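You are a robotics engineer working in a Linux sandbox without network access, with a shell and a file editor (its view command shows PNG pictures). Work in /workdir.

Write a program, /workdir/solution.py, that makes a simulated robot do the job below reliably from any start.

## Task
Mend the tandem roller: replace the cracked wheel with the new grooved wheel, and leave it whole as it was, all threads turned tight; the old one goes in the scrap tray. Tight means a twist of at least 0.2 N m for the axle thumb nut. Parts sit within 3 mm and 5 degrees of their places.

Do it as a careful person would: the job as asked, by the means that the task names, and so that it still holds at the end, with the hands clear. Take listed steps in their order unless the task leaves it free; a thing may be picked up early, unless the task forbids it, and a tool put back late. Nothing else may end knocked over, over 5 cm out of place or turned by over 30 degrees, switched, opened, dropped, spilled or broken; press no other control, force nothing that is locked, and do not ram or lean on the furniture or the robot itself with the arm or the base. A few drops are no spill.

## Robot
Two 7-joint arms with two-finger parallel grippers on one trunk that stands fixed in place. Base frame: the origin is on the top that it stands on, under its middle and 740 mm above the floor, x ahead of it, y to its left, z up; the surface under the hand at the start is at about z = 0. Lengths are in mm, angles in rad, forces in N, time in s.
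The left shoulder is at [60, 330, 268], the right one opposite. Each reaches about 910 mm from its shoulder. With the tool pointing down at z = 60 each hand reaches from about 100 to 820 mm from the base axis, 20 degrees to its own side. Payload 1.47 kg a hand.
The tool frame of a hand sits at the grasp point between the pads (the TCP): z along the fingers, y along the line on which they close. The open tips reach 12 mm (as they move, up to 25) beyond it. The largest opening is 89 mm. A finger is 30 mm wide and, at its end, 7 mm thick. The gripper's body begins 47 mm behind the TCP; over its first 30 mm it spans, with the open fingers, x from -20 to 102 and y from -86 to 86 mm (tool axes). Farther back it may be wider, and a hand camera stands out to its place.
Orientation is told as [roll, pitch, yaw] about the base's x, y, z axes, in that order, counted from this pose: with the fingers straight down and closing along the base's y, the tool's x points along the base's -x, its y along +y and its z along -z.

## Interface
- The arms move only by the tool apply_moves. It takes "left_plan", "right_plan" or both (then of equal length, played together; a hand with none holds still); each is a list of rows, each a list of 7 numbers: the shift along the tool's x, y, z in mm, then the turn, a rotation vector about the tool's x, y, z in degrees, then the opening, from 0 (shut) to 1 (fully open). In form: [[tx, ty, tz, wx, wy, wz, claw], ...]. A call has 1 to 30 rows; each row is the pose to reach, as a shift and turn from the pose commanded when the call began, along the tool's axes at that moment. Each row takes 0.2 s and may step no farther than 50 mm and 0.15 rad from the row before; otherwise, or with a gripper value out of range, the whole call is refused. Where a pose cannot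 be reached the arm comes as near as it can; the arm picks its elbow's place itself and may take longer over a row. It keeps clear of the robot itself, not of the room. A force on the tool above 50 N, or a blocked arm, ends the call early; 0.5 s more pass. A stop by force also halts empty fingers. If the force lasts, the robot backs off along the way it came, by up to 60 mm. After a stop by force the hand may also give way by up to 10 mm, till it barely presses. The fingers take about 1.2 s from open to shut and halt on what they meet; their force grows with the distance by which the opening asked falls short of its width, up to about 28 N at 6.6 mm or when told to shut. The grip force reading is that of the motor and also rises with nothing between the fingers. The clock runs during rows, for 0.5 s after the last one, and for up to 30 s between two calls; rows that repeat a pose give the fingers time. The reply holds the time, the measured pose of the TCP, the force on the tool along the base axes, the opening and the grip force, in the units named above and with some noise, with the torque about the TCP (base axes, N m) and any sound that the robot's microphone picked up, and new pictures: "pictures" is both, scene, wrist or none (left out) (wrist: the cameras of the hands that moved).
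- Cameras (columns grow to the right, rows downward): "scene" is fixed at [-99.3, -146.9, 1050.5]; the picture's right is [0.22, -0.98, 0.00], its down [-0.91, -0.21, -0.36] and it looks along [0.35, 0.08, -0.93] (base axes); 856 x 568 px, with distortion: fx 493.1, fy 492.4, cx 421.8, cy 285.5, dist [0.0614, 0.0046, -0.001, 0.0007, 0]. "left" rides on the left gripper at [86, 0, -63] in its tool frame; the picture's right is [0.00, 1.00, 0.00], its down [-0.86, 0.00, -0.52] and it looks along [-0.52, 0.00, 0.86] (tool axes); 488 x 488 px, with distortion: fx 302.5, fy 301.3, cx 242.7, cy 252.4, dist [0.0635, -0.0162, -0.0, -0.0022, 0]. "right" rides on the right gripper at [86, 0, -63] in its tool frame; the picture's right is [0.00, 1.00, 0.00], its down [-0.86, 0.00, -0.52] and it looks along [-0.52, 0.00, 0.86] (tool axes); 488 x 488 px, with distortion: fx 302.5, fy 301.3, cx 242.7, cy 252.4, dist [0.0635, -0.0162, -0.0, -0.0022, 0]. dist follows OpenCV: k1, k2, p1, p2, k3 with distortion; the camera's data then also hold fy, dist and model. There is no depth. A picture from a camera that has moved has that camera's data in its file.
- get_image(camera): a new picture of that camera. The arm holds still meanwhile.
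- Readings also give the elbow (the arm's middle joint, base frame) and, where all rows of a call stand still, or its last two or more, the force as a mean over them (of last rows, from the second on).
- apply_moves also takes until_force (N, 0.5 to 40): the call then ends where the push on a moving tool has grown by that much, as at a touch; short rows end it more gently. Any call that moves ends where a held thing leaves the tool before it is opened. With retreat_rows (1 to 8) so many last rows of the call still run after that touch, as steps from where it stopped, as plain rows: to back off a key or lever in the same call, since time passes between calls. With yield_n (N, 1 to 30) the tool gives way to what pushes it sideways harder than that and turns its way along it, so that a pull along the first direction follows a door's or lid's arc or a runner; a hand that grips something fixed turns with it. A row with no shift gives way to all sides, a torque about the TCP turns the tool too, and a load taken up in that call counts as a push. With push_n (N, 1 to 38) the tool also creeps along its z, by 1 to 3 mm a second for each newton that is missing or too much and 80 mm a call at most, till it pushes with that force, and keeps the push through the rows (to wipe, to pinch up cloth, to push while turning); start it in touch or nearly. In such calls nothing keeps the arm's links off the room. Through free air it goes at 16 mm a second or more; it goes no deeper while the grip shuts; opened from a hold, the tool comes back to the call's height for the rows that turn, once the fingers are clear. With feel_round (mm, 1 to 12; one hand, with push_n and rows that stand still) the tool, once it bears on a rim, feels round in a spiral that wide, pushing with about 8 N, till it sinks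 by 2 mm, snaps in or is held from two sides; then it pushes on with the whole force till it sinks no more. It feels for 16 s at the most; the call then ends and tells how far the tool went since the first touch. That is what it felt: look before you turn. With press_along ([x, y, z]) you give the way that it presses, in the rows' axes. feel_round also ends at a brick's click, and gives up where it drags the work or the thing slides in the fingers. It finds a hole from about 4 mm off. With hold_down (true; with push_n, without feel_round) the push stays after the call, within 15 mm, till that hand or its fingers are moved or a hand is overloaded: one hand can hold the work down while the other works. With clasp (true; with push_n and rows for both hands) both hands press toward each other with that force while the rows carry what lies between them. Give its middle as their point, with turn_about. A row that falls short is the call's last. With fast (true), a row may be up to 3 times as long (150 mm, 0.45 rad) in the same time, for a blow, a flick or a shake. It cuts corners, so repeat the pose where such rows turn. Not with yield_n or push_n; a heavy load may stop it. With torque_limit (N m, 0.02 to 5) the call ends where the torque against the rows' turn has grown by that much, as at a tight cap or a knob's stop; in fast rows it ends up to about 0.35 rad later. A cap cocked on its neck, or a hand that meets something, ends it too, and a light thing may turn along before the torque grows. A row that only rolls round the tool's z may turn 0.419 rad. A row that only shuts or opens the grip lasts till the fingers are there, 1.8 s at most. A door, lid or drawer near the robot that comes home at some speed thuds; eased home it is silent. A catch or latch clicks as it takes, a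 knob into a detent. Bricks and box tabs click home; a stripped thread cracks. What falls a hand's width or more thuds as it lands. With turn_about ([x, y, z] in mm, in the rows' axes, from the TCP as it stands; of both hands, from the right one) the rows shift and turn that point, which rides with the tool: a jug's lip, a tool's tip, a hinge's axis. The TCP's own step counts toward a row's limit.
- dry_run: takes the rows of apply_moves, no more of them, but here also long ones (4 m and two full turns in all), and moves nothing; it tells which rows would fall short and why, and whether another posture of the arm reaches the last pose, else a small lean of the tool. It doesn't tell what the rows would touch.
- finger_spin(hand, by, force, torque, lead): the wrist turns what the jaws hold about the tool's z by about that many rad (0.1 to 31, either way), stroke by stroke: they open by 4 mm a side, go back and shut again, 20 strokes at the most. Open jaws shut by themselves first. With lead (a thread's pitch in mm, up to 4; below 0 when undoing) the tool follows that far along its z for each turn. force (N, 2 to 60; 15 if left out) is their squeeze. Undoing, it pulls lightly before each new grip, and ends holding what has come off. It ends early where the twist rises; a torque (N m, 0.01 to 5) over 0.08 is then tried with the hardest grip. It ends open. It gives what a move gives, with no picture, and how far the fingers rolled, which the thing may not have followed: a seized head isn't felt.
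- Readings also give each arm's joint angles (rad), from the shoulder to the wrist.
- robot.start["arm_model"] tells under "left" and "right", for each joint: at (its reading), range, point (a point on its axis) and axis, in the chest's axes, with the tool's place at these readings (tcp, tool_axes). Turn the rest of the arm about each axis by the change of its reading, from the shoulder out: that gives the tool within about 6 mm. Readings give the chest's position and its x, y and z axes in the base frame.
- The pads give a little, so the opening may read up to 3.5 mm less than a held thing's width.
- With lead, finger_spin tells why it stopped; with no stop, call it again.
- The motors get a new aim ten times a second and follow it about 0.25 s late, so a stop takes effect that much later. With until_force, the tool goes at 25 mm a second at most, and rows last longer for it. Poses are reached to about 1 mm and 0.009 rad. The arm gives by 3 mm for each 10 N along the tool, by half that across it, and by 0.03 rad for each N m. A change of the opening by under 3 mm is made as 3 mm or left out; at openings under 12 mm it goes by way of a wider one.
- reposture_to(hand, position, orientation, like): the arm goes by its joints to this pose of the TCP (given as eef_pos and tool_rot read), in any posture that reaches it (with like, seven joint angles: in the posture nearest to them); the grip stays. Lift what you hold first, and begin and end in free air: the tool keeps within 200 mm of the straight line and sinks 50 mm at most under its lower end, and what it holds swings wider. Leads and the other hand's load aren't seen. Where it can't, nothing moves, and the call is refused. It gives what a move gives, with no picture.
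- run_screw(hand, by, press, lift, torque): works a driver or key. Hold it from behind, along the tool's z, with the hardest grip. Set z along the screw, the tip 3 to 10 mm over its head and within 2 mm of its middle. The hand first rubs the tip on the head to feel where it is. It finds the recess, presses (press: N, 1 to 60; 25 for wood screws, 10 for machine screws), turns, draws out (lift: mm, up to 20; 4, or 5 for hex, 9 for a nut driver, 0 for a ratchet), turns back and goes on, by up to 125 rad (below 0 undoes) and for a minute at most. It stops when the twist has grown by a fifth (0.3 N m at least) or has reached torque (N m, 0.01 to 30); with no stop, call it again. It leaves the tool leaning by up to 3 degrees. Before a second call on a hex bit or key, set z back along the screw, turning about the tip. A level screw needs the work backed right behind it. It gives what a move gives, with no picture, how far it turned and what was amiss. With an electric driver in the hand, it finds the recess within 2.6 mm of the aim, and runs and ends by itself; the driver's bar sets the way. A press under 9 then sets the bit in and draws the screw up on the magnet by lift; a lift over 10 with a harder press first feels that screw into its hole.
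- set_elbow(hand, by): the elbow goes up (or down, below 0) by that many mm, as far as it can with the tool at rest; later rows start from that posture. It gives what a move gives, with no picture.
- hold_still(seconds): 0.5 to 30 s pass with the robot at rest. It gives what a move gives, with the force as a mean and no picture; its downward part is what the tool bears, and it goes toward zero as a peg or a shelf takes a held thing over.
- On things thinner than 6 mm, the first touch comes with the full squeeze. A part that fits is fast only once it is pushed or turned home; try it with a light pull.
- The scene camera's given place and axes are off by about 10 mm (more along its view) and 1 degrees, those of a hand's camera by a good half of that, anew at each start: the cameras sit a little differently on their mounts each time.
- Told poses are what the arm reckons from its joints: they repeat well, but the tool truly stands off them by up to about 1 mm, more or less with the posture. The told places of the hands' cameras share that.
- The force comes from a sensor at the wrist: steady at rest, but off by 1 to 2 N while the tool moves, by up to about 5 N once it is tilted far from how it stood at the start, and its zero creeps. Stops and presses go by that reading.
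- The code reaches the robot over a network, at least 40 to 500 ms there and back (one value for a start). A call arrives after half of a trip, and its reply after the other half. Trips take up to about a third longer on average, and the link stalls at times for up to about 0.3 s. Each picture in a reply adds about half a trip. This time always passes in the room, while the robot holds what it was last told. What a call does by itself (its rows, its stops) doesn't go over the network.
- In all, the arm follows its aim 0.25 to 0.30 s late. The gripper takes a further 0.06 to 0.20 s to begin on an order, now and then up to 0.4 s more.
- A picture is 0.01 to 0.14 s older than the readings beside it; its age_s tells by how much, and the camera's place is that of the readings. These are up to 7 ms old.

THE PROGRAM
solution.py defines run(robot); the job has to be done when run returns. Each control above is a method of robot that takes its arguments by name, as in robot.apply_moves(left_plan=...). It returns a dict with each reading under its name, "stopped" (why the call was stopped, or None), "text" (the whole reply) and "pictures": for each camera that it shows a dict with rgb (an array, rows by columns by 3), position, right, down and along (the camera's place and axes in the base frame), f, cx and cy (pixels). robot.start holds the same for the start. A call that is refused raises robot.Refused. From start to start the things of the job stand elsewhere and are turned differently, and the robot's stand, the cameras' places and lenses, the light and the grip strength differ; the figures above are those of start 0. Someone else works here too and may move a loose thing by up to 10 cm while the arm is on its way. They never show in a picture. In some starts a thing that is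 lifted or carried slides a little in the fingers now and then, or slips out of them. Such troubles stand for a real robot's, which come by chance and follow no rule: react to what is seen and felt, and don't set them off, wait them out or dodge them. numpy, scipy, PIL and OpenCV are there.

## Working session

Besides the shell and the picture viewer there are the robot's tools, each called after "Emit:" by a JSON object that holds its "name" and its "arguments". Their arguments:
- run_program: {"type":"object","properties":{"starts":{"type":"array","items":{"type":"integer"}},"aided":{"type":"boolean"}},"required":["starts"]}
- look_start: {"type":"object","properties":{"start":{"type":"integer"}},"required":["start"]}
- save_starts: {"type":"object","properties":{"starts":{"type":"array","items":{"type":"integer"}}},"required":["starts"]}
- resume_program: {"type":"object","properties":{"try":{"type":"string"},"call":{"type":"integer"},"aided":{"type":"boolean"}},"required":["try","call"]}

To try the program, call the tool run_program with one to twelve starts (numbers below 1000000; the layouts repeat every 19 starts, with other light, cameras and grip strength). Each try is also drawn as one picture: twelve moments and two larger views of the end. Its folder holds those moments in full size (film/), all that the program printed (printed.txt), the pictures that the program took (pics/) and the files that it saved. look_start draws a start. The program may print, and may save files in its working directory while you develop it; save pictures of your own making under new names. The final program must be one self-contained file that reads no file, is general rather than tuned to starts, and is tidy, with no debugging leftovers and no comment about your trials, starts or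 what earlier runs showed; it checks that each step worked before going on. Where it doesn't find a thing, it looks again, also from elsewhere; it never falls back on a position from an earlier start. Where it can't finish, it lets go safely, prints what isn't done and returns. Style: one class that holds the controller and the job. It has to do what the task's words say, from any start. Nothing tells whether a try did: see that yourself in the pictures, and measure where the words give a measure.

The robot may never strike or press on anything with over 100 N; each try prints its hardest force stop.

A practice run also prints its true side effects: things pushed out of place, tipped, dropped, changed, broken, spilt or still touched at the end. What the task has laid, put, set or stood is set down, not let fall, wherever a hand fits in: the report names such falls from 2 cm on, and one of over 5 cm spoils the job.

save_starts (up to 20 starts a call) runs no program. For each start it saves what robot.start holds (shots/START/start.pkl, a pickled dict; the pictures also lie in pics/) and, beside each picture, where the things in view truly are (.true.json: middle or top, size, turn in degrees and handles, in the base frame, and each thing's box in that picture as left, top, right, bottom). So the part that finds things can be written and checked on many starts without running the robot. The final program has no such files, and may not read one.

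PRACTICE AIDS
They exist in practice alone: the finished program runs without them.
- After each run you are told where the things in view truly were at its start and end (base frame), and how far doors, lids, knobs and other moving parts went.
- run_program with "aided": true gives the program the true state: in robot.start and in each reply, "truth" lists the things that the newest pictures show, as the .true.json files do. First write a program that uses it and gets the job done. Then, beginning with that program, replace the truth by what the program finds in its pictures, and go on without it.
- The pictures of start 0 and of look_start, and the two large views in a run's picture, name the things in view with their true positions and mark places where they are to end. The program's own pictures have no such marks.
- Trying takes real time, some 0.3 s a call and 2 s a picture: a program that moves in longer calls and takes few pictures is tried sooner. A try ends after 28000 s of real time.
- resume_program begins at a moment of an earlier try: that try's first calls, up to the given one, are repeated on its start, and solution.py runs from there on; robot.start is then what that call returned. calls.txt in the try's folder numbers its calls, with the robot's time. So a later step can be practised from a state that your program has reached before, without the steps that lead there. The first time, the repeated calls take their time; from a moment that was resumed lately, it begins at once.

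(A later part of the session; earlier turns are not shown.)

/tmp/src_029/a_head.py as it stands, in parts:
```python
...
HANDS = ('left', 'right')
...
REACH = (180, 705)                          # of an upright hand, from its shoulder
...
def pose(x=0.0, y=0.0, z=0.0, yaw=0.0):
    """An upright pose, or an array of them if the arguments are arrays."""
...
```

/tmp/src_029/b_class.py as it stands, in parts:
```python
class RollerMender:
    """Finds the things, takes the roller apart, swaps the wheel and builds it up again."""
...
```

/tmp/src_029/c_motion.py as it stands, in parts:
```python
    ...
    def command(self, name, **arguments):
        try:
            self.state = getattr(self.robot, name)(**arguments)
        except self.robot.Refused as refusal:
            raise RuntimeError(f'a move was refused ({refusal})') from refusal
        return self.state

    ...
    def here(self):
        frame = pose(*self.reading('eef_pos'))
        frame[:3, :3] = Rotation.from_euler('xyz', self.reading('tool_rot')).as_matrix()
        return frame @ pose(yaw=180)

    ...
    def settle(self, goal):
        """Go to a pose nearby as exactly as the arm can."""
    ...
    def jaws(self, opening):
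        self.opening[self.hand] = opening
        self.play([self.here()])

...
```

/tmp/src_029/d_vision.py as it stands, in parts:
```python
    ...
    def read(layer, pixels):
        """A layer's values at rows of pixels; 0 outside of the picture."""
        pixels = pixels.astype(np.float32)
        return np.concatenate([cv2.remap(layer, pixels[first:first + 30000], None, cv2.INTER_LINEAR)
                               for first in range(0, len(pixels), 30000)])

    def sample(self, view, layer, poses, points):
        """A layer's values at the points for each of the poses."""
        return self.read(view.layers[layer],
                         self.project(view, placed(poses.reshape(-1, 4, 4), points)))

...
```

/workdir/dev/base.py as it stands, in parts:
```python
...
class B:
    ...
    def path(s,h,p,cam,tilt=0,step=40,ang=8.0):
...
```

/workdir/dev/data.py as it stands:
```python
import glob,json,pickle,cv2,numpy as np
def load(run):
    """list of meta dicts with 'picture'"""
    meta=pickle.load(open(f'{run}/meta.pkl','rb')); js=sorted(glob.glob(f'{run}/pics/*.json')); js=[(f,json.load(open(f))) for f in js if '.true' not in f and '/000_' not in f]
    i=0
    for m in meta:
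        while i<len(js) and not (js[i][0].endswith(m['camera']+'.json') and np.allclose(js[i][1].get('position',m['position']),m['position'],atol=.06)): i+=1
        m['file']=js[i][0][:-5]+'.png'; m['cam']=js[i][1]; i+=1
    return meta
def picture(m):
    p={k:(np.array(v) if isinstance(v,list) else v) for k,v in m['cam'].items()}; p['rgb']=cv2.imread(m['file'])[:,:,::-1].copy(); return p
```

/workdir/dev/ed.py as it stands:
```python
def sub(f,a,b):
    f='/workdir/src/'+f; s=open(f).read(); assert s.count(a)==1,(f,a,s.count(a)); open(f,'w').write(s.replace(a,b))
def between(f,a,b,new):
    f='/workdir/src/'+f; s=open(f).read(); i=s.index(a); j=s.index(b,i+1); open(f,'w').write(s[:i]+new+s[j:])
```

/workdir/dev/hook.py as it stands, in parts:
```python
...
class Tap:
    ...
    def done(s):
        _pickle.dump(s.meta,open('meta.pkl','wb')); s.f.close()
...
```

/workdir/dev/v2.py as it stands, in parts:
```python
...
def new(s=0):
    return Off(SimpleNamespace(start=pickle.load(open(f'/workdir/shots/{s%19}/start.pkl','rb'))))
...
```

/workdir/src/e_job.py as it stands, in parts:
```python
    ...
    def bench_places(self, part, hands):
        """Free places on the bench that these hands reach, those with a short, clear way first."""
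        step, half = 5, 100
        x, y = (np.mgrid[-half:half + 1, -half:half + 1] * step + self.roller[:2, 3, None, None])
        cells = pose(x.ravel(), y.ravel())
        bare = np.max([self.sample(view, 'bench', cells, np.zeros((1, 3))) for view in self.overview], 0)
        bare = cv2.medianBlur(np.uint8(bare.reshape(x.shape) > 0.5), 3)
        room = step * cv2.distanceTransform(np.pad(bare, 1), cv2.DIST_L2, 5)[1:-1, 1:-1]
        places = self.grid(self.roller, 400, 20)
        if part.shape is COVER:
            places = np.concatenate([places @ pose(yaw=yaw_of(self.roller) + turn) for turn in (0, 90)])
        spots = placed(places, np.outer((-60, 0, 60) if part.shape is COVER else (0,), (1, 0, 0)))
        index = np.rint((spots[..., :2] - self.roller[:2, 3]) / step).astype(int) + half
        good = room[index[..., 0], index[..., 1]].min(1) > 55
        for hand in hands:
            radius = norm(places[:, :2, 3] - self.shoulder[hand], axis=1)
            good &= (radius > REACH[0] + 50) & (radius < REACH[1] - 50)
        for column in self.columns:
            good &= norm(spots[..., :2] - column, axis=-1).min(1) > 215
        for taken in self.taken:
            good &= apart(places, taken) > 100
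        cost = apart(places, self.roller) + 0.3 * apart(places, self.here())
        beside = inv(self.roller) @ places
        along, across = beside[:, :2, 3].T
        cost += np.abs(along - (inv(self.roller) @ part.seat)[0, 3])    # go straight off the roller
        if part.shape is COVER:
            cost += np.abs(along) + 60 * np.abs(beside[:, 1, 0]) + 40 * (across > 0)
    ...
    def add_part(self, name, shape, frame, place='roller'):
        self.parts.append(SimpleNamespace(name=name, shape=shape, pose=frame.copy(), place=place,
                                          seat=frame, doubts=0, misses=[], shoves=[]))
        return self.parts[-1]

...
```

```bash
cd /workdir; cat > solution.py <<'E'
def run(robot):
    rows=[[0,0,0,0,0,0,w/88.9] for w in [49,45,41,0]]
    r=robot.apply_moves(left_plan=rows,pictures='wrist'); print(r['clock'],r['left_eef_pos'],r['left_force'],r['left_width'],r['stopped']); print([(x['name'][:9],x.get('centre'),x.get('tilt')) for x in r['truth'] if 'carr' in x['name']])
E
```

```text
(no output)
```

Emit:
{"name": "resume_program", "arguments": {"try": "030_start304", "call": 197, "aided": true}}

```text
start 304: the program ran to its end; ended at 326 s after 1 calls; force stops 0; side effects: tr cover is still touched; picture: runs/033_start304/film.png
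truly, at the start (base frame, mm): grooved wheel middle [317.0, 239.0, 7.0], turned 117.0 degrees; grooved wheel middle [135.0, 61.0, 13.0], turned -90.0 degrees; carriage cover middle [143.0, 100.0, 34.0], turned -90.0 degrees; axle thumb nut middle [135.0, 139.0, 45.0], turned -90.0 degrees; axle thumb nut middle [135.0, 61.0, 45.0], turned -90.0 degrees; cracked wheel middle [135.0, 139.0, 13.0], turned -90.0 degrees; scrap tray top [120.0, -200.0, 4.0], turned -90.0 degrees; leaflet middle [494.0, 183.0, 133.0], turned -85.0 degrees
truly, at the end (base frame, mm): grooved wheel middle [317.0, 239.0, 7.0], turned 117.0 degrees; grooved wheel middle [136.0, 61.0, 13.0], turned -80.0 degrees; carriage cover middle [144.0, 101.0, 38.0], turned -90.0 degrees; axle thumb nut middle [335.0, 140.0, 8.0], turned -143.0 degrees; axle thumb nut middle [335.0, 61.0, 8.0], turned 59.0 degrees; cracked wheel middle [135.0, 139.0, 13.0], turned -94.0 degrees; scrap tray top [120.0, -200.0, 4.0], turned -90.0 degrees; tandem roller carriage middle [143.0, 100.0, 24.0], turned -90.0 degrees; scrap tray middle [120.0, -200.0, 15.0], turned -90.0 degrees; leaflet middle [494.0, 183.0, 133.0], turned -85.0 degrees
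325.4 [144.4, 100.6, 53.8] [0.2, 0.2, 0.3] 46.1 None
[('carriage ', [144.0, 101.0, 38.0], 4), ('tandem ro', [143.0, 100.0, 24.0], 0)]
```

Emit:
{"name": "resume_program", "arguments": {"try": "017_start0", "call": 335, "aided": true}}

```text
start 0: the program ran to its end; ended at 476 s after 1 calls; force stops 0; side effects: tr cover is still touched; picture: runs/034_start0/film.png
truly, at the start (base frame, mm): grooved wheel middle [317.0, 239.0, 7.0], turned 117.0 degrees; grooved wheel middle [135.0, 61.0, 13.0], turned -90.0 degrees; carriage cover middle [143.0, 100.0, 34.0], turned -90.0 degrees; axle thumb nut middle [135.0, 139.0, 45.0], turned -90.0 degrees; axle thumb nut middle [135.0, 61.0, 45.0], turned -90.0 degrees; cracked wheel middle [135.0, 139.0, 13.0], turned -90.0 degrees; scrap tray top [120.0, -200.0, 4.0], turned -90.0 degrees; leaflet middle [494.0, 183.0, 133.0], turned -85.0 degrees; scrap tray middle [120.0, -200.0, 15.0], turned -90.0 degrees
truly, at the end (base frame, mm): grooved wheel middle [317.0, 239.0, 7.0], turned 117.0 degrees; grooved wheel middle [135.0, 61.0, 23.0], turned -89.0 degrees; carriage cover middle [143.0, 101.0, 41.0], turned -91.0 degrees; axle thumb nut middle [255.0, 136.0, 8.0], turned -163.0 degrees; axle thumb nut middle [234.0, 60.0, 8.0], turned 97.0 degrees; cracked wheel middle [135.0, 139.0, 18.0], turned -88.0 degrees; scrap tray top [120.0, -200.0, 4.0], turned -90.0 degrees; tandem roller carriage middle [143.0, 100.0, 27.0], turned -90.0 degrees; scrap tray middle [120.0, -200.0, 15.0], turned -90.0 degrees; leaflet middle [494.0, 183.0, 133.0], turned -85.0 degrees
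476.2 [143.7, 100.8, 53.0] [0.0, 0.1, 0.8] 46.1 None
[('carriage ', [144.0, 101.0, 34.0], 0), ('tandem ro', [143.0, 100.0, 24.0], 0)]
```

```bash
cd /workdir; cat > solution.py <<'E'
def run(robot):
    def show(r): print(r['clock'],r['left_eef_pos'],r['left_force'],r['left_width'],r['stopped'],[(x['name'][:4],x.get('centre'),x.get('yaw'),x.get('tilt')) for x in r['truth'] if x['name'][:4] in('carr','tand','crac','spac') or (x['name'][:4]=='groo' and x['centre'][0]<200)])
    rows=[[0,0,0,0,0,0,w/88.9] for w in [49,45,41,0]]
    show(robot.apply_moves(left_plan=rows,pictures='both'))
    for i in range(6): show(robot.apply_moves(left_plan=[[0,0,0,0,0,0,0]],pictures='both'))
E
```

```text
(no output)
```

Emit:
{"name": "resume_program", "arguments": {"try": "017_start0", "call": 335, "aided": true}}

```text
start 0: the program ran to its end; ended at 482 s after 7 calls; force stops 0; side effects: tr cover is still touched; picture: runs/035_start0/film.png
truly, at the start (base frame, mm): grooved wheel middle [317.0, 239.0, 7.0], turned 117.0 degrees; grooved wheel middle [135.0, 61.0, 13.0], turned -90.0 degrees; carriage cover middle [143.0, 100.0, 34.0], turned -90.0 degrees; axle thumb nut middle [135.0, 139.0, 45.0], turned -90.0 degrees; axle thumb nut middle [135.0, 61.0, 45.0], turned -90.0 degrees; cracked wheel middle [135.0, 139.0, 13.0], turned -90.0 degrees; scrap tray top [120.0, -200.0, 4.0], turned -90.0 degrees; leaflet middle [494.0, 183.0, 133.0], turned -85.0 degrees; scrap tray middle [120.0, -200.0, 15.0], turned -90.0 degrees
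truly, at the end (base frame, mm): grooved wheel middle [317.0, 239.0, 7.0], turned 117.0 degrees; grooved wheel middle [132.0, 61.0, 17.0], turned -87.0 degrees; carriage cover middle [144.0, 101.0, 38.0], turned -90.0 degrees; axle thumb nut middle [255.0, 136.0, 8.0], turned -163.0 degrees; axle thumb nut middle [234.0, 60.0, 8.0], turned 97.0 degrees; cracked wheel middle [134.0, 139.0, 17.0], turned -83.0 degrees; scrap tray top [120.0, -200.0, 4.0], turned -90.0 degrees; tandem roller carriage middle [142.0, 100.0, 27.0], turned -91.0 degrees; scrap tray middle [120.0, -200.0, 15.0], turned -90.0 degrees; leaflet middle [494.0, 183.0, 133.0], turned -85.0 degrees
476.2 [143.6, 101.1, 52.5] [0.1, -0.2, -0.6] 46.4 None [('groo', [132.0, 61.0, 17.0], -87.0, 8), ('carr', [144.0, 101.0, 38.0], -90.0, 7), ('crac', [134.0, 139.0, 17.0], -83.0, 8), ('tand', [142.0, 100.0, 27.0], -91.0, 8)]
477.1 [143.6, 101.0, 52.6] [0.4, -0.1, -0.6] 46.4 None [('groo', [132.0, 61.0, 17.0], -87.0, 8), ('carr', [144.0, 101.0, 38.0], -90.0, 7), ('crac', [134.0, 139.0, 17.0], -83.0, 8), ('tand', [142.0, 100.0, 27.0], -91.0, 8)]
478.1 [143.6, 101.0, 52.5] [0.2, -0.2, -0.7] 46.4 None [('groo', [132.0, 61.0, 17.0], -87.0, 8), ('carr', [144.0, 101.0, 38.0], -90.0, 7), ('crac', [134.0, 139.0, 17.0], -83.0, 8), ('tand', [142.0, 100.0, 27.0], -91.0, 8)]
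479.0 [143.6, 101.0, 52.5] [0.1, -0.2, -0.8] 46.4 None [('groo', [132.0, 61.0, 17.0], -87.0, 8), ('carr', [144.0, 101.0, 38.0], -90.0, 7), ('crac', [134.0, 139.0, 17.0], -83.0, 8), ('tand', [142.0, 100.0, 27.0], -91.0, 8)]
479.9 [143.6, 101.0, 52.5] [0.0, -0.2, -0.7] 46.4 None [('groo', [132.0, 61.0, 17.0], -87.0, 8), ('carr', [144.0, 101.0, 38.0], -90.0, 7), ('crac', [134.0, 139.0, 17.0], -83.0, 8), ('tand', [142.0, 100.0, 27.0], -91.0, 8)]
480.8 [143.6, 101.0, 52.5] [0.2, -0.2, -0.7] 46.4 None [('groo', [132.0, 61.0, 17.0], -87.0, 8), ('carr', [144.0, 101.0, 38.0], -90.0, 7), ('crac', [134.0, 139.0, 17.0], -83.0, 8), ('tand', [142.0, 100.0, 27.0], -91.0, 8)]
481.8 [143.6, 101.0, 52.5] [0.0, -0.4, -0.9] 46.4 None [('groo', [132.0, 61.0, 17.0], -87.0, 8), ('carr', [144.0, 101.0, 38.0], -90.0, 7), ('crac', [134.0, 139.0, 17.0], -83.0, 8), ('tand', [142.0, 100.0, 27.0], -91.0, 8)]
```

```bash
cd /workdir; cat > dev/x2.py <<'E'
def run(robot):
    t=Tap(robot); t.troubles=[]
    rep=robot.hold_still(seconds=0.5)
    t.start=dict(rep); t.start['arm_model']={'left':{'point':[[60,330,0]]},'right':{'point':[[60,-330,0]]}}; t.start['chest position']=[0,0,268]
    m=RollerMender(t); t.ctl=m; m.hand='left'; m.opening['left']=59
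    def show(r): return [(x['name'][:4],*[int(c) for c in x.get('centre')],x.get('tilt')) for x in r['truth'] if x['name'][:4] in('carr','tand','crac')]
    for dz in (2.5,1.2,0,-1):
        for dx in (0.7,0,-0.7,0.7):
            m.settle(pose(143+dx,100.8,53+dz,-90))
            h=m.here()
            r=m.command('apply_moves',left_plan=[[0,0,0,0,0,0,0]],pictures='both')
            print('%.1f/%.1f:%s F%s'%(h[0,3]-143,h[2,3],'STOP' if r['stopped'] else '',r['left_force']),r['left_width'],show(r))
            m.jaws(59)
    t.done()
E
cat src/a_head.py src/b_class.py src/c_motion.py src/d_vision.py src/e_job.py dev/hook.py dev/x2.py > solution.py
```

```text
(no output)
```

Emit:
{"name": "resume_program", "arguments": {"try": "017_start0", "call": 335, "aided": true}}

```text
start 0: the program ran to its end; ended at 565 s after 69 calls; force stops 1, the hardest at 50 N; side effects: none; picture: runs/036_start0/film.png
truly, at the start (base frame, mm): grooved wheel middle [317.0, 239.0, 7.0], turned 117.0 degrees; grooved wheel middle [135.0, 61.0, 13.0], turned -90.0 degrees; carriage cover middle [143.0, 100.0, 34.0], turned -90.0 degrees; axle thumb nut middle [135.0, 139.0, 45.0], turned -90.0 degrees; axle thumb nut middle [135.0, 61.0, 45.0], turned -90.0 degrees; cracked wheel middle [135.0, 139.0, 13.0], turned -90.0 degrees; scrap tray top [120.0, -200.0, 4.0], turned -90.0 degrees; leaflet middle [494.0, 183.0, 133.0], turned -85.0 degrees; scrap tray middle [120.0, -200.0, 15.0], turned -90.0 degrees
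truly, at the end (base frame, mm): grooved wheel middle [317.0, 239.0, 7.0], turned 117.0 degrees; grooved wheel middle [136.0, 61.0, 17.0], turned -97.0 degrees; carriage cover middle [145.0, 101.0, 36.0], turned -90.0 degrees; axle thumb nut middle [255.0, 136.0, 8.0], turned -163.0 degrees; axle thumb nut middle [234.0, 60.0, 8.0], turned 97.0 degrees; cracked wheel middle [134.0, 139.0, 17.0], turned -86.0 degrees; scrap tray top [120.0, -200.0, 4.0], turned -90.0 degrees; tandem roller carriage middle [144.0, 100.0, 27.0], turned -89.0 degrees; scrap tray middle [120.0, -200.0, 15.0], turned -90.0 degrees; leaflet middle [494.0, 183.0, 133.0], turned -85.0 degrees
0.7/55.1: F[0.2, -0.3, 0.3] 46.1 [('carr', 144, 101, 34, 0), ('crac', 135, 140, 13, 0), ('tand', 143, 100, 24, 0)]
-0.2/55.9:STOP F[-1.0, -1.1, 0.1] 46.1 [('carr', 142, 101, 36, 1), ('tand', 142, 101, 24, 0)]
-0.8/56.0: F[-0.6, 0.1, 0.7] 46.1 [('carr', 142, 100, 34, 0), ('crac', 135, 140, 13, 0), ('tand', 142, 101, 24, 0)]
1.0/55.8: F[-0.4, 0.2, 0.6] 46.1 [('carr', 144, 100, 34, 0), ('crac', 135, 139, 13, 0), ('tand', 143, 100, 24, 0)]
0.3/53.8: F[-0.4, 0.1, 0.8] 46.1 [('carr', 143, 100, 34, 0), ('crac', 135, 139, 13, 0), ('tand', 143, 100, 24, 0)]
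0.2/53.8: F[-0.2, 0.1, 0.6] 46.1 [('carr', 143, 100, 34, 0), ('crac', 135, 139, 13, 0), ('tand', 143, 100, 24, 0)]
-0.8/54.8: F[-0.1, 0.6, 3.5] 46.1 [('carr', 143, 100, 34, 0), ('crac', 135, 139, 13, 0), ('tand', 143, 100, 24, 0)]
0.9/54.1: F[0.5, -1.0, 1.3] 46.4 [('carr', 144, 99, 38, 4), ('crac', 134, 139, 17, 5), ('tand', 143, 100, 27, 5)]
0.8/53.0: F[0.1, -0.1, 0.2] 46.4 [('carr', 144, 100, 36, 5), ('crac', 134, 139, 17, 5), ('tand', 144, 100, 27, 5)]
-0.3/53.3: F[0.5, -1.3, 3.5] 46.4 [('carr', 144, 100, 36, 6), ('crac', 134, 139, 17, 6), ('tand', 144, 100, 27, 6)]
-1.2/52.6: F[2.6, -0.2, 2.2] 46.1 [('carr', 142, 100, 36, 3), ('crac', 133, 138, 17, 3), ('tand', 142, 99, 27, 3)]
1.1/53.5: F[0.1, 1.2, 3.4] 46.4 [('carr', 144, 100, 36, 6), ('crac', 134, 139, 17, 6), ('tand', 144, 100, 27, 6)]
0.3/52.4: F[0.7, -1.7, 0.5] 46.4 [('carr', 144, 101, 37, 5), ('crac', 134, 139, 17, 5), ('tand', 143, 100, 27, 5)]
-0.4/52.5: F[0.9, -2.8, 2.6] 46.4 [('carr', 143, 101, 36, 4), ('crac', 134, 139, 17, 5), ('tand', 143, 100, 27, 5)]
-0.7/51.9: F[0.5, -0.9, 2.7] 46.1 [('carr', 143, 100, 37, 3), ('crac', 134, 139, 17, 4), ('tand', 143, 100, 27, 4)]
1.1/51.9: F[-0.4, -0.2, 0.3] 46.4 [('carr', 144, 101, 36, 6), ('crac', 134, 139, 17, 6), ('tand', 144, 100, 27, 6)]
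```

```bash
cd /workdir; for s in 514 325 367; do grep -B3 -m1 "## hold cover" runs/030_start$s/log.txt | cut -c1-170; done; cat > dev/x2.py <<'E'
def run(robot):
    t=Tap(robot); t.troubles=[]
    rep=robot.hold_still(seconds=0.5)
    t.start=dict(rep); t.start['arm_model']={'left':{'point':[[60,330,0]]},'right':{'point':[[60,-330,0]]}}; t.start['chest position']=[0,0,268]
    m=RollerMender(t); t.ctl=m; m.hand='left' if rep['left_eef_pos'][2]<100 else 'right'; h=m.hand; m.opening[h]=59
    base=m.here(); rng=np.random.default_rng(1); out=[]
    for i in range(24):
        m.settle(base@pose(rng.uniform(-.7,.7),rng.uniform(-.7,.7),rng.uniform(0,1)))
        r=m.command('apply_moves',**{h+'_plan':[[0,0,0,0,0,0,0]]},pictures='wrist')
        T={x['name'][:4]:x for x in r['truth']}
        out.append(('S' if r['stopped'] else '')+'/'.join('%d,%d'%(T[k]['centre'][2],T[k]['tilt']) if k in T else '-' for k in('carr','tand')))
        m.jaws(59)
    print(*out)
    t.done()
E
cat src/a_head.py src/b_class.py src/c_motion.py src/d_vision.py src/e_job.py dev/hook.py dev/x2.py > solution.py
```

```text
191 301.0 apply_ follow<settle<take<step_with l [552.9, 58.2, 70.2] yaw 0.2 lean 0.3 F [0.1, 0.2, -0.2] Tz 0.01 w 59.7 g 0.1 q [0.5, 0.5, 0.0, 1.8, 0.0, 0.8, 0.5]
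192 302.8 apply_ feel<take<step_with<step_with l [552.7, 58.8, 54.1] yaw -0.4 lean 0.3 F [0.1, 0.3, -0.1] Tz 0.01 w 59.7 g 0.2 q [0.5, 0.5, 0.0, 1.9, 0.0, 0.8, 0.5]
193 304.8 apply_ jaws<close_on<take<step_with l [552.6, 58.7, 54.0] yaw -0.3 lean 0.3 F [0.7, -0.1, 0.2] Tz 0.01 w 45.9 g 27.6 q [0.5, 0.5, 0.0, 1.9, 0.0, 0.8, 0.5]
193 304.8 ## hold cover
207 287.6 apply_ feel<take<step_with<step_with l [194.2, 98.0, 53.2] yaw -89.8 lean 0.4 F [-0.2, -0.2, 0.0] Tz 0.01 w 58.8 g 0.0 q [0.6, -0.3, 0.5, 2.9, 0.3, 0.5, -0.7]
208 288.6 apply_ follow<settle<take<step_with l [194.1, 97.9, 54.1] yaw -89.8 lean 0.4 F [-0.1, -0.3, 0.2] Tz 0.02 w 58.8 g 0.0 q [0.7, -0.3, 0.5, 2.9, 0.3, 0.5, -0.7]
209 290.5 apply_ jaws<close_on<take<step_with l [194.1, 97.8, 54.1] yaw -89.8 lean 0.2 F [-0.8, 0.6, 2.2] Tz 0.02 w 46.1 g 27.5 q [0.7, -0.3, 0.5, 2.9, 0.3, 0.5, -0.7]
209 290.5 ## hold cover
199 316.0 apply_ follow<settle<take<step_with r [548.1, -57.4, 54.2] yaw 0.5 lean 0.2 F [0.0, 0.0, -0.4] Tz 0.01 w 59.1 g 0.0 q [0.6, 0.5, -0.1, 1.9, 0.0, 0.8, 0.5]
200 317.2 apply_ follow<settle<take<step_with r [549.9, -57.6, 53.9] yaw 0.5 lean 0.3 F [-0.2, -0.2, -0.2] Tz 0.01 w 59.1 g 0.2 q [0.6, 0.5, -0.1, 1.9, 0.0, 0.8, 0.5]
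201 319.2 apply_ jaws<close_on<take<step_with r [549.5, -57.5, 54.0] yaw 0.5 lean 0.4 F [0.4, -0.1, -0.5] Tz 0.02 w 46.0 g 19.8 q [0.6, 0.5, -0.1, 1.9, 0.0, 0.8, 0.5]
201 319.2 ## hold cover
```

Emit:
{"name": "resume_program", "arguments": {"try": "030_start514", "call": 192, "aided": true}}

```text
start 514: the program ran to its end; ended at 437 s after 91 calls; force stops 0; side effects: none; picture: runs/037_start514/film.png
truly, at the start (base frame, mm): grooved wheel middle [679.0, 167.0, 7.0], turned 22.0 degrees; grooved wheel middle [511.0, 65.0, 13.0], turned 180.0 degrees; carriage cover middle [550.0, 57.0, 34.0], turned -180.0 degrees; axle thumb nut middle [589.0, 65.0, 45.0], turned -180.0 degrees; axle thumb nut middle [511.0, 65.0, 45.0], turned -180.0 degrees; cracked wheel middle [589.0, 65.0, 13.0], turned 180.0 degrees; scrap tray top [250.0, 80.0, 4.0], turned 180.0 degrees; leaflet middle [667.0, -162.0, 133.0], turned -175.0 degrees; tandem roller carriage middle [550.0, 57.0, 24.0], turned 180.0 degrees; scrap tray middle [250.0, 80.0, 15.0], turned 180.0 degrees
truly, at the end (base frame, mm): grooved wheel middle [679.0, 167.0, 7.0], turned 22.0 degrees; grooved wheel middle [511.0, 65.0, 13.0], turned -180.0 degrees; carriage cover middle [550.0, 57.0, 34.0], turned 180.0 degrees; axle thumb nut middle [592.0, 266.0, 8.0], turned -123.0 degrees; axle thumb nut middle [511.0, 266.0, 8.0], turned -53.0 degrees; cracked wheel middle [590.0, 65.0, 13.0], turned -171.0 degrees; scrap tray top [250.0, 80.0, 4.0], turned 180.0 degrees; tandem roller carriage middle [550.0, 58.0, 24.0], turned 180.0 degrees; leaflet middle [667.0, -162.0, 133.0], turned -175.0 degrees; short offcut middle [304.0, -555.0, 422.0], turned -2.0 degrees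; scrap tray middle [250.0, 80.0, 15.0], turned 180.0 degrees
34,0/24,0 35,1/24,0 34,0/24,0 34,0/24,0 34,0/24,0 34,0/24,0 34,0/24,0 34,0/24,0 34,0/24,0 34,1/24,0 34,0/24,0 34,0/24,0 34,0/24,0 34,0/24,0 35,1/24,0 34,0/24,0 34,0/24,0 34,0/24,0 34,0/24,0 34,0/24,0 34,0/24,0 34,0/24,0 34,0/24,0 34,0/24,0
```

Emit:
{"name": "resume_program", "arguments": {"try": "030_start325", "call": 208, "aided": true}}

```text
start 325: the program ran to its end; ended at 399 s after 83 calls; force stops 0; side effects: none; picture: runs/038_start325/film.png
truly, at the start (base frame, mm): grooved wheel middle [269.0, 237.0, 7.0], turned 64.0 degrees; grooved wheel middle [185.0, 61.0, 13.0], turned -90.0 degrees; carriage cover middle [193.0, 100.0, 34.0], turned -90.0 degrees; axle thumb nut middle [185.0, 139.0, 45.0], turned -90.0 degrees; axle thumb nut middle [185.0, 61.0, 45.0], turned -90.0 degrees; cracked wheel middle [185.0, 139.0, 13.0], turned -90.0 degrees; scrap tray top [170.0, -200.0, 4.0], turned -90.0 degrees; leaflet middle [517.0, 10.0, 133.0], turned -89.0 degrees; tandem roller carriage middle [193.0, 100.0, 24.0], turned -90.0 degrees
truly, at the end (base frame, mm): grooved wheel middle [186.0, 61.0, 13.0], turned -90.0 degrees; carriage cover middle [193.0, 100.0, 34.0], turned -90.0 degrees; axle thumb nut middle [286.0, 138.0, 8.0], turned -32.0 degrees; axle thumb nut middle [225.0, -43.0, 8.0], turned -177.0 degrees; cracked wheel middle [186.0, 139.0, 13.0], turned -90.0 degrees; scrap tray top [170.0, -200.0, 4.0], turned -90.0 degrees; tandem roller carriage middle [194.0, 100.0, 24.0], turned -90.0 degrees; scrap tray middle [170.0, -200.0, 15.0], turned -90.0 degrees; leaflet middle [517.0, 10.0, 133.0], turned -89.0 degrees
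34,0/24,0 34,0/24,0 34,0/24,0 34,0/24,0 34,0/24,0 34,0/24,0 34,0/24,0 34,0/24,0 34,0/24,0 34,0/24,0 34,0/24,0 34,0/24,0 34,0/24,0 34,0/24,0 34,0/24,0 34,0/24,0 34,0/24,0 34,0/24,0 34,0/24,0 34,0/24,0 34,0/24,0 34,0/24,0 34,0/24,0 34,0/24,0
```

Emit:
{"name": "resume_program", "arguments": {"try": "030_start304", "call": 197, "aided": true}}

```text
start 304: the program ran to its end; ended at 457 s after 93 calls; force stops 0; side effects: none; picture: runs/039_start304/film.png
truly, at the start (base frame, mm): grooved wheel middle [317.0, 239.0, 7.0], turned 117.0 degrees; grooved wheel middle [135.0, 61.0, 13.0], turned -90.0 degrees; carriage cover middle [143.0, 100.0, 34.0], turned -90.0 degrees; axle thumb nut middle [135.0, 139.0, 45.0], turned -90.0 degrees; axle thumb nut middle [135.0, 61.0, 45.0], turned -90.0 degrees; cracked wheel middle [135.0, 139.0, 13.0], turned -90.0 degrees; scrap tray top [120.0, -200.0, 4.0], turned -90.0 degrees; leaflet middle [494.0, 183.0, 133.0], turned -85.0 degrees
truly, at the end (base frame, mm): grooved wheel middle [317.0, 239.0, 7.0], turned 117.0 degrees; grooved wheel middle [136.0, 61.0, 13.0], turned -79.0 degrees; carriage cover middle [143.0, 100.0, 34.0], turned -90.0 degrees; axle thumb nut middle [335.0, 140.0, 8.0], turned -143.0 degrees; axle thumb nut middle [335.0, 61.0, 8.0], turned 59.0 degrees; cracked wheel middle [135.0, 139.0, 13.0], turned -92.0 degrees; scrap tray top [120.0, -200.0, 4.0], turned -90.0 degrees; tandem roller carriage middle [144.0, 100.0, 24.0], turned -90.0 degrees; scrap tray middle [120.0, -200.0, 15.0], turned -90.0 degrees; leaflet middle [494.0, 183.0, 133.0], turned -85.0 degrees
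34,0/24,0 34,0/24,0 34,0/24,0 34,0/24,0 42,2/24,0 34,0/24,0 34,0/24,0 34,0/24,0 34,0/24,0 34,0/24,0 34,0/24,0 34,0/24,0 34,0/24,0 34,0/24,0 34,0/24,0 34,0/24,0 34,0/24,0 34,0/24,0 34,0/24,0 38,5/24,0 34,0/24,0 34,0/24,0 34,0/24,0 34,0/24,0
```

```bash
cd /workdir; cat > /tmp/e.py <<'E'
import sys; sys.path.insert(0,'dev')
from ed import *
sub('e_job.py','''        bare = np.max([self.sample(view, 'bench', cells, np.zeros((1, 3))) for view in self.overview], 0)
        bare = cv2.medianBlur(np.uint8(bare.reshape(x.shape) > 0.5), 3)
''','''        votes = sum(np.max([self.sample(view, 'bench', cells, np.zeros((1, 3))) > 0.5
                            for view in self.overview if view.camera == camera], 0)
                    for camera in ('scene', *HANDS))
        bare = cv2.medianBlur(np.uint8(votes.reshape(x.shape) >= 2), 3)
''')
sub('e_job.py','''            good &= (radius > REACH[0] + 50) & (radius < REACH[1] - 50)
''','''            good &= (radius > REACH[0] + 50) & (radius < REACH[1] - 50)
            good &= places[:, 0, 3] > self.shoulder[hand][0]
''')
E
python3 /tmp/e.py; ./mk.sh; grep -A12 "## hold cracked" runs/030_start452/log.txt | cut -c1-200 | sed -e 's/q \[.*\]//'; grep -B1 -A8 "feel<lay<scrap" runs/030_start452/log.txt | cut -c1-200 | sed -e 's/q \[.*\]//'
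```

```text
1626 solution.py
232 324.9 ## hold cracked wheel
233 328.9 apply_ feel<take<step_with<step_with r [510.9, -66.5, 81.9] yaw -90.1 lean 0.4 F [0.1, -0.1, -0.7] Tz -0.01 w 48.0 g 21.6 
234 328.9 dry first_short<route<choose<view_tray
235 328.9 dry first_short<route<travel<view_tray
236 333.8 apply_ follow<travel<view_tray<scrap r [801.7, -87.5, 113.4] yaw 17.9 lean 26.4 F [0.0, 0.4, -1.1] Tz -0.03 w 48.0 g 21.4 
237 333.8 pic right look<look<view_tray<scrap
237 333.8 ## recognise red <849.1 -81.3 0.0 y0.0 l0.0> 0.70
238 333.8 dry first_short<route<choose<scrap
239 333.8 dry first_short<route<travel<lay
240 336.9 apply_ follow<travel<lay<scrap r [838.7, -84.9, 83.6] yaw 90.1 lean 24.8 F [0.5, 0.5, -1.1] Tz -0.02 w 48.0 g 21.2 
241 339.4 apply_ feel<lay<scrap<step_with r [839.0, -84.2, 50.1] yaw 90.0 lean 24.8 F [-0.4, 0.3, -0.9] Tz -0.02 w 48.0 g 21.8 
242 342.1 apply_ feel<lay<scrap<step_with r [840.2, -84.0, 37.3] yaw 90.1 lean 24.7 F [0.0, 0.1, 0.0] Tz -0.02 w 48.0 g 21.5  stopped in row 11 (right hand): the
243 343.9 apply_ jaws<let_go<lay<scrap r [839.5, -84.3, 37.8] yaw 90.1 lean 24.7 F [0.2, 1.1, 1.7] Tz -0.02 w 54.1 g 0.0 
240 336.9 apply_ follow<travel<lay<scrap r [838.7, -84.9, 83.6] yaw 90.1 lean 24.8 F [0.5, 0.5, -1.1] Tz -0.02 w 48.0 g 21.2 
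241 339.4 apply_ feel<lay<scrap<step_with r [839.0, -84.2, 50.1] yaw 90.0 lean 24.8 F [-0.4, 0.3, -0.9] Tz -0.02 w 48.0 g 21.8 
242 342.1 apply_ feel<lay<scrap<step_with r [840.2, -84.0, 37.3] yaw 90.1 lean 24.7 F [0.0, 0.1, 0.0] Tz -0.02 w 48.0 g 21.5  stopped in row 11 (right hand): the
243 343.9 apply_ jaws<let_go<lay<scrap r [839.5, -84.3, 37.8] yaw 90.1 lean 24.7 F [0.2, 1.1, 1.7] Tz -0.02 w 54.1 g 0.0 
244 345.4 apply_ follow<let_go<lay<scrap r [839.4, -84.4, 82.2] yaw 90.0 lean 24.7 F [0.2, 0.5, -0.6] Tz -0.05 w 54.1 g 0.2 
245 345.4 dry first_short<route<choose<view_tray
246 345.4 dry first_short<route<travel<view_tray
247 348.3 apply_ follow<travel<view_tray<check_scrapped r [798.1, -98.5, 116.4] yaw 17.8 lean 24.9 F [0.3, 0.5, -0.4] Tz -0.03 w 54.1 g 0.0 
248 348.3 pic right look<look<view_tray<check_scrapped
248 348.3 ## recognise red <845.3 -82.2 0.0 y-0.2 l0.0> 0.95
248 348.3 ## scrapped [[0.89, <847.3 -80.2 4.0 y0.0 l0.0>]]
```

```bash
cd /workdir; cat > dev/v13.py <<'E'
# offline parking sequence: first choice and number of places
import sys,re,glob; sys.path.insert(0,'/workdir/dev')
from v2 import *
for run in sys.argv[1:]:
    meta=load('runs/'+run); m=new(int(run.split('start')[1])%19); L=open(f'runs/{run}/log.txt').read()
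    m.overview=[m.view(x['camera'],picture(x)) for x in meta if 'survey' in x['where']]
    nuts=[[float(v) for v in g] for g in re.findall(r'on roller brass <(\S+) (\S+) \S+ y(\S+) ',L)[:2]]
    m.roller=pose(*np.mean(nuts,0)[:2],0,nuts[0][2]); m.hand=[x for x in meta if 'measure' in x['where']][0]['camera']
    wheel=[float(v) for v in re.findall(r'recognise white <(\S+) (\S+) ',L)[0]]
    m.add_part('new',NEW_WHEEL,pose(*wheel),'bench'); out=[]
    for name,shape,at in(('n1',NUT,pose(-39)),('n2',NUT,pose(39)),('cover',COVER,pose(0,8)),('sp',SPACER,pose(-39))):
        p=m.add_part(name,shape,m.roller@at); m.here=lambda: p.seat
        P=m.bench_places(p,{m.hand}); p.pose=P[0]; p.place='bench'; out.append(f'{name} {len(P)} {np.round((inv(m.roller)@P[0])[:2,3]).astype(int).tolist()}')
    p=m.parts[0]; p.seat=m.roller@pose(-39); m.here=lambda: p.pose
    P=m.bench_places(p,set(HANDS)); out.append(f'both {len(P)} {np.round(P[:1,:2,3]).tolist()}')
    print(run,m.hand,np.round(m.roller[:2,3]),*out,sep=' | ')
E
python3 dev/v13.py $(cd runs; ls -d 030_* 023_start{21,42,68,93,95,123,177,202,223,244})
```

```text
023_start123 | left | [185. 102.] | n1 236 [-141, 99] | n2 213 [140, 81] | cover 156 [-1, 100] | sp 160 [-61, 160] | both 79 [[325.0, 22.0]]
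023_start177 | right | [550. -65.] | n1 392 [-40, -200] | n2 347 [40, -200] | cover 292 [0, -100] | sp 301 [-20, 100] | both 201 [[470.0, -165.0]]
023_start202 | right | [450. -65.] | n1 369 [-40, -200] | n2 324 [40, -200] | cover 249 [0, -100] | sp 282 [-80, -100] | both 145 [[350.0, 35.0]]
023_start21 | left | [186. 137.] | n1 240 [0, 80] | n2 221 [140, 100] | cover 210 [19, 160] | sp 174 [-61, 160] | both 52 [[366.0, 37.0]]
023_start223 | right | [351. -65.] | n1 218 [-41, -200] | n2 183 [39, -200] | cover 120 [0, -100] | sp 136 [-80, -100] | both 22 [[431.0, -165.0]]
023_start244 | right | [550. -64.] | n1 376 [-42, -200] | n2 331 [38, -200] | cover 313 [-1, -120] | sp 290 [-81, -99] | both 187 [[390.0, -64.0]]
023_start42 | left | [548.  64.] | n1 247 [-20, -200] | n2 208 [140, -60] | cover 113 [60, -160] | sp 156 [20, -80] | both 74 [[388.0, 44.0]]
023_start68 | left | [550.  66.] | n1 310 [-39, -200] | n2 265 [41, -200] | cover 181 [0, -80] | sp 216 [-80, -120] | both 146 [[450.0, 146.0]]
023_start93 | left | [550.  66.] | n1 343 [-40, -200] | n2 304 [40, -200] | cover 269 [0, -100] | sp 257 [-20, 120] | both 179 [[490.0, -54.0]]
023_start95 | left | [134. 100.] | n1 202 [-40, 200] | n2 178 [40, 200] | cover 162 [0, 120] | sp 147 [-80, 120] | both 118 [[254.0, 20.0]]
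030_start304 | left | [136. 101.] | n1 194 [-39, 200] | n2 176 [41, 200] | cover 162 [0, 100] | sp 142 [-80, 100] | both 113 [[236.0, 21.0]]
030_start325 | left | [186.  98.] | n1 204 [-40, 100] | n2 183 [140, 60] | cover 161 [0, 180] | sp 151 [40, 100] | both 65 [[346.0, 198.0]]
030_start347 | right | [185. 250.] | n1 111 [-20, 100] | n2 98 [140, 0] | cover 78 [19, 180] | sp 84 [80, 120] | both 70 [[265.0, 90.0]]
030_start367 | right | [549. -65.] | n1 396 [-41, -200] | n2 351 [39, -200] | cover 286 [-1, -100] | sp 304 [-19, 100] | both 200 [[469.0, -165.0]]
030_start390 | right | [ 236. -150.] | n1 243 [-141, 79] | n2 213 [139, 81] | cover 116 [-1, 100] | sp 158 [-81, 139] | both 80 [[236.0, 10.0]]
030_start411 | right | [449. -64.] | n1 356 [-41, -200] | n2 311 [39, -200] | cover 236 [-1, -120] | sp 274 [-81, -119] | both 133 [[349.0, 36.0]]
030_start432 | right | [350. -64.] | n1 214 [-39, -200] | n2 179 [41, -200] | cover 108 [0, -120] | sp 140 [-80, -120] | both 31 [[430.0, -164.0]]
030_start452 | right | [550. -66.] | n1 347 [-40, -200] | n2 302 [40, -200] | cover 246 [0, -80] | sp 253 [-100, -80] | both 146 [[450.0, 34.0]]
030_start472 | right | [551. -65.] | n1 383 [-40, -200] | n2 338 [40, -200] | cover 330 [0, -100] | sp 295 [-40, 100] | both 205 [[471.0, -165.0]]
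030_start493 | right | [185. 250.] | n1 143 [-20, 100] | n2 131 [140, 0] | cover 143 [120, 100] | sp 96 [40, 160] | both 93 [[365.0, 110.0]]
030_start503 | left | [184.  99.] | n1 246 [-140, 100] | n2 222 [140, 100] | cover 177 [0, 100] | sp 165 [-59, 160] | both 70 [[344.0, 39.0]]
030_start514 | left | [552.  66.] | n1 312 [-40, -200] | n2 271 [40, -200] | cover 206 [20, -100] | sp 225 [100, -100] | both 141 [[432.0, -34.0]]
```

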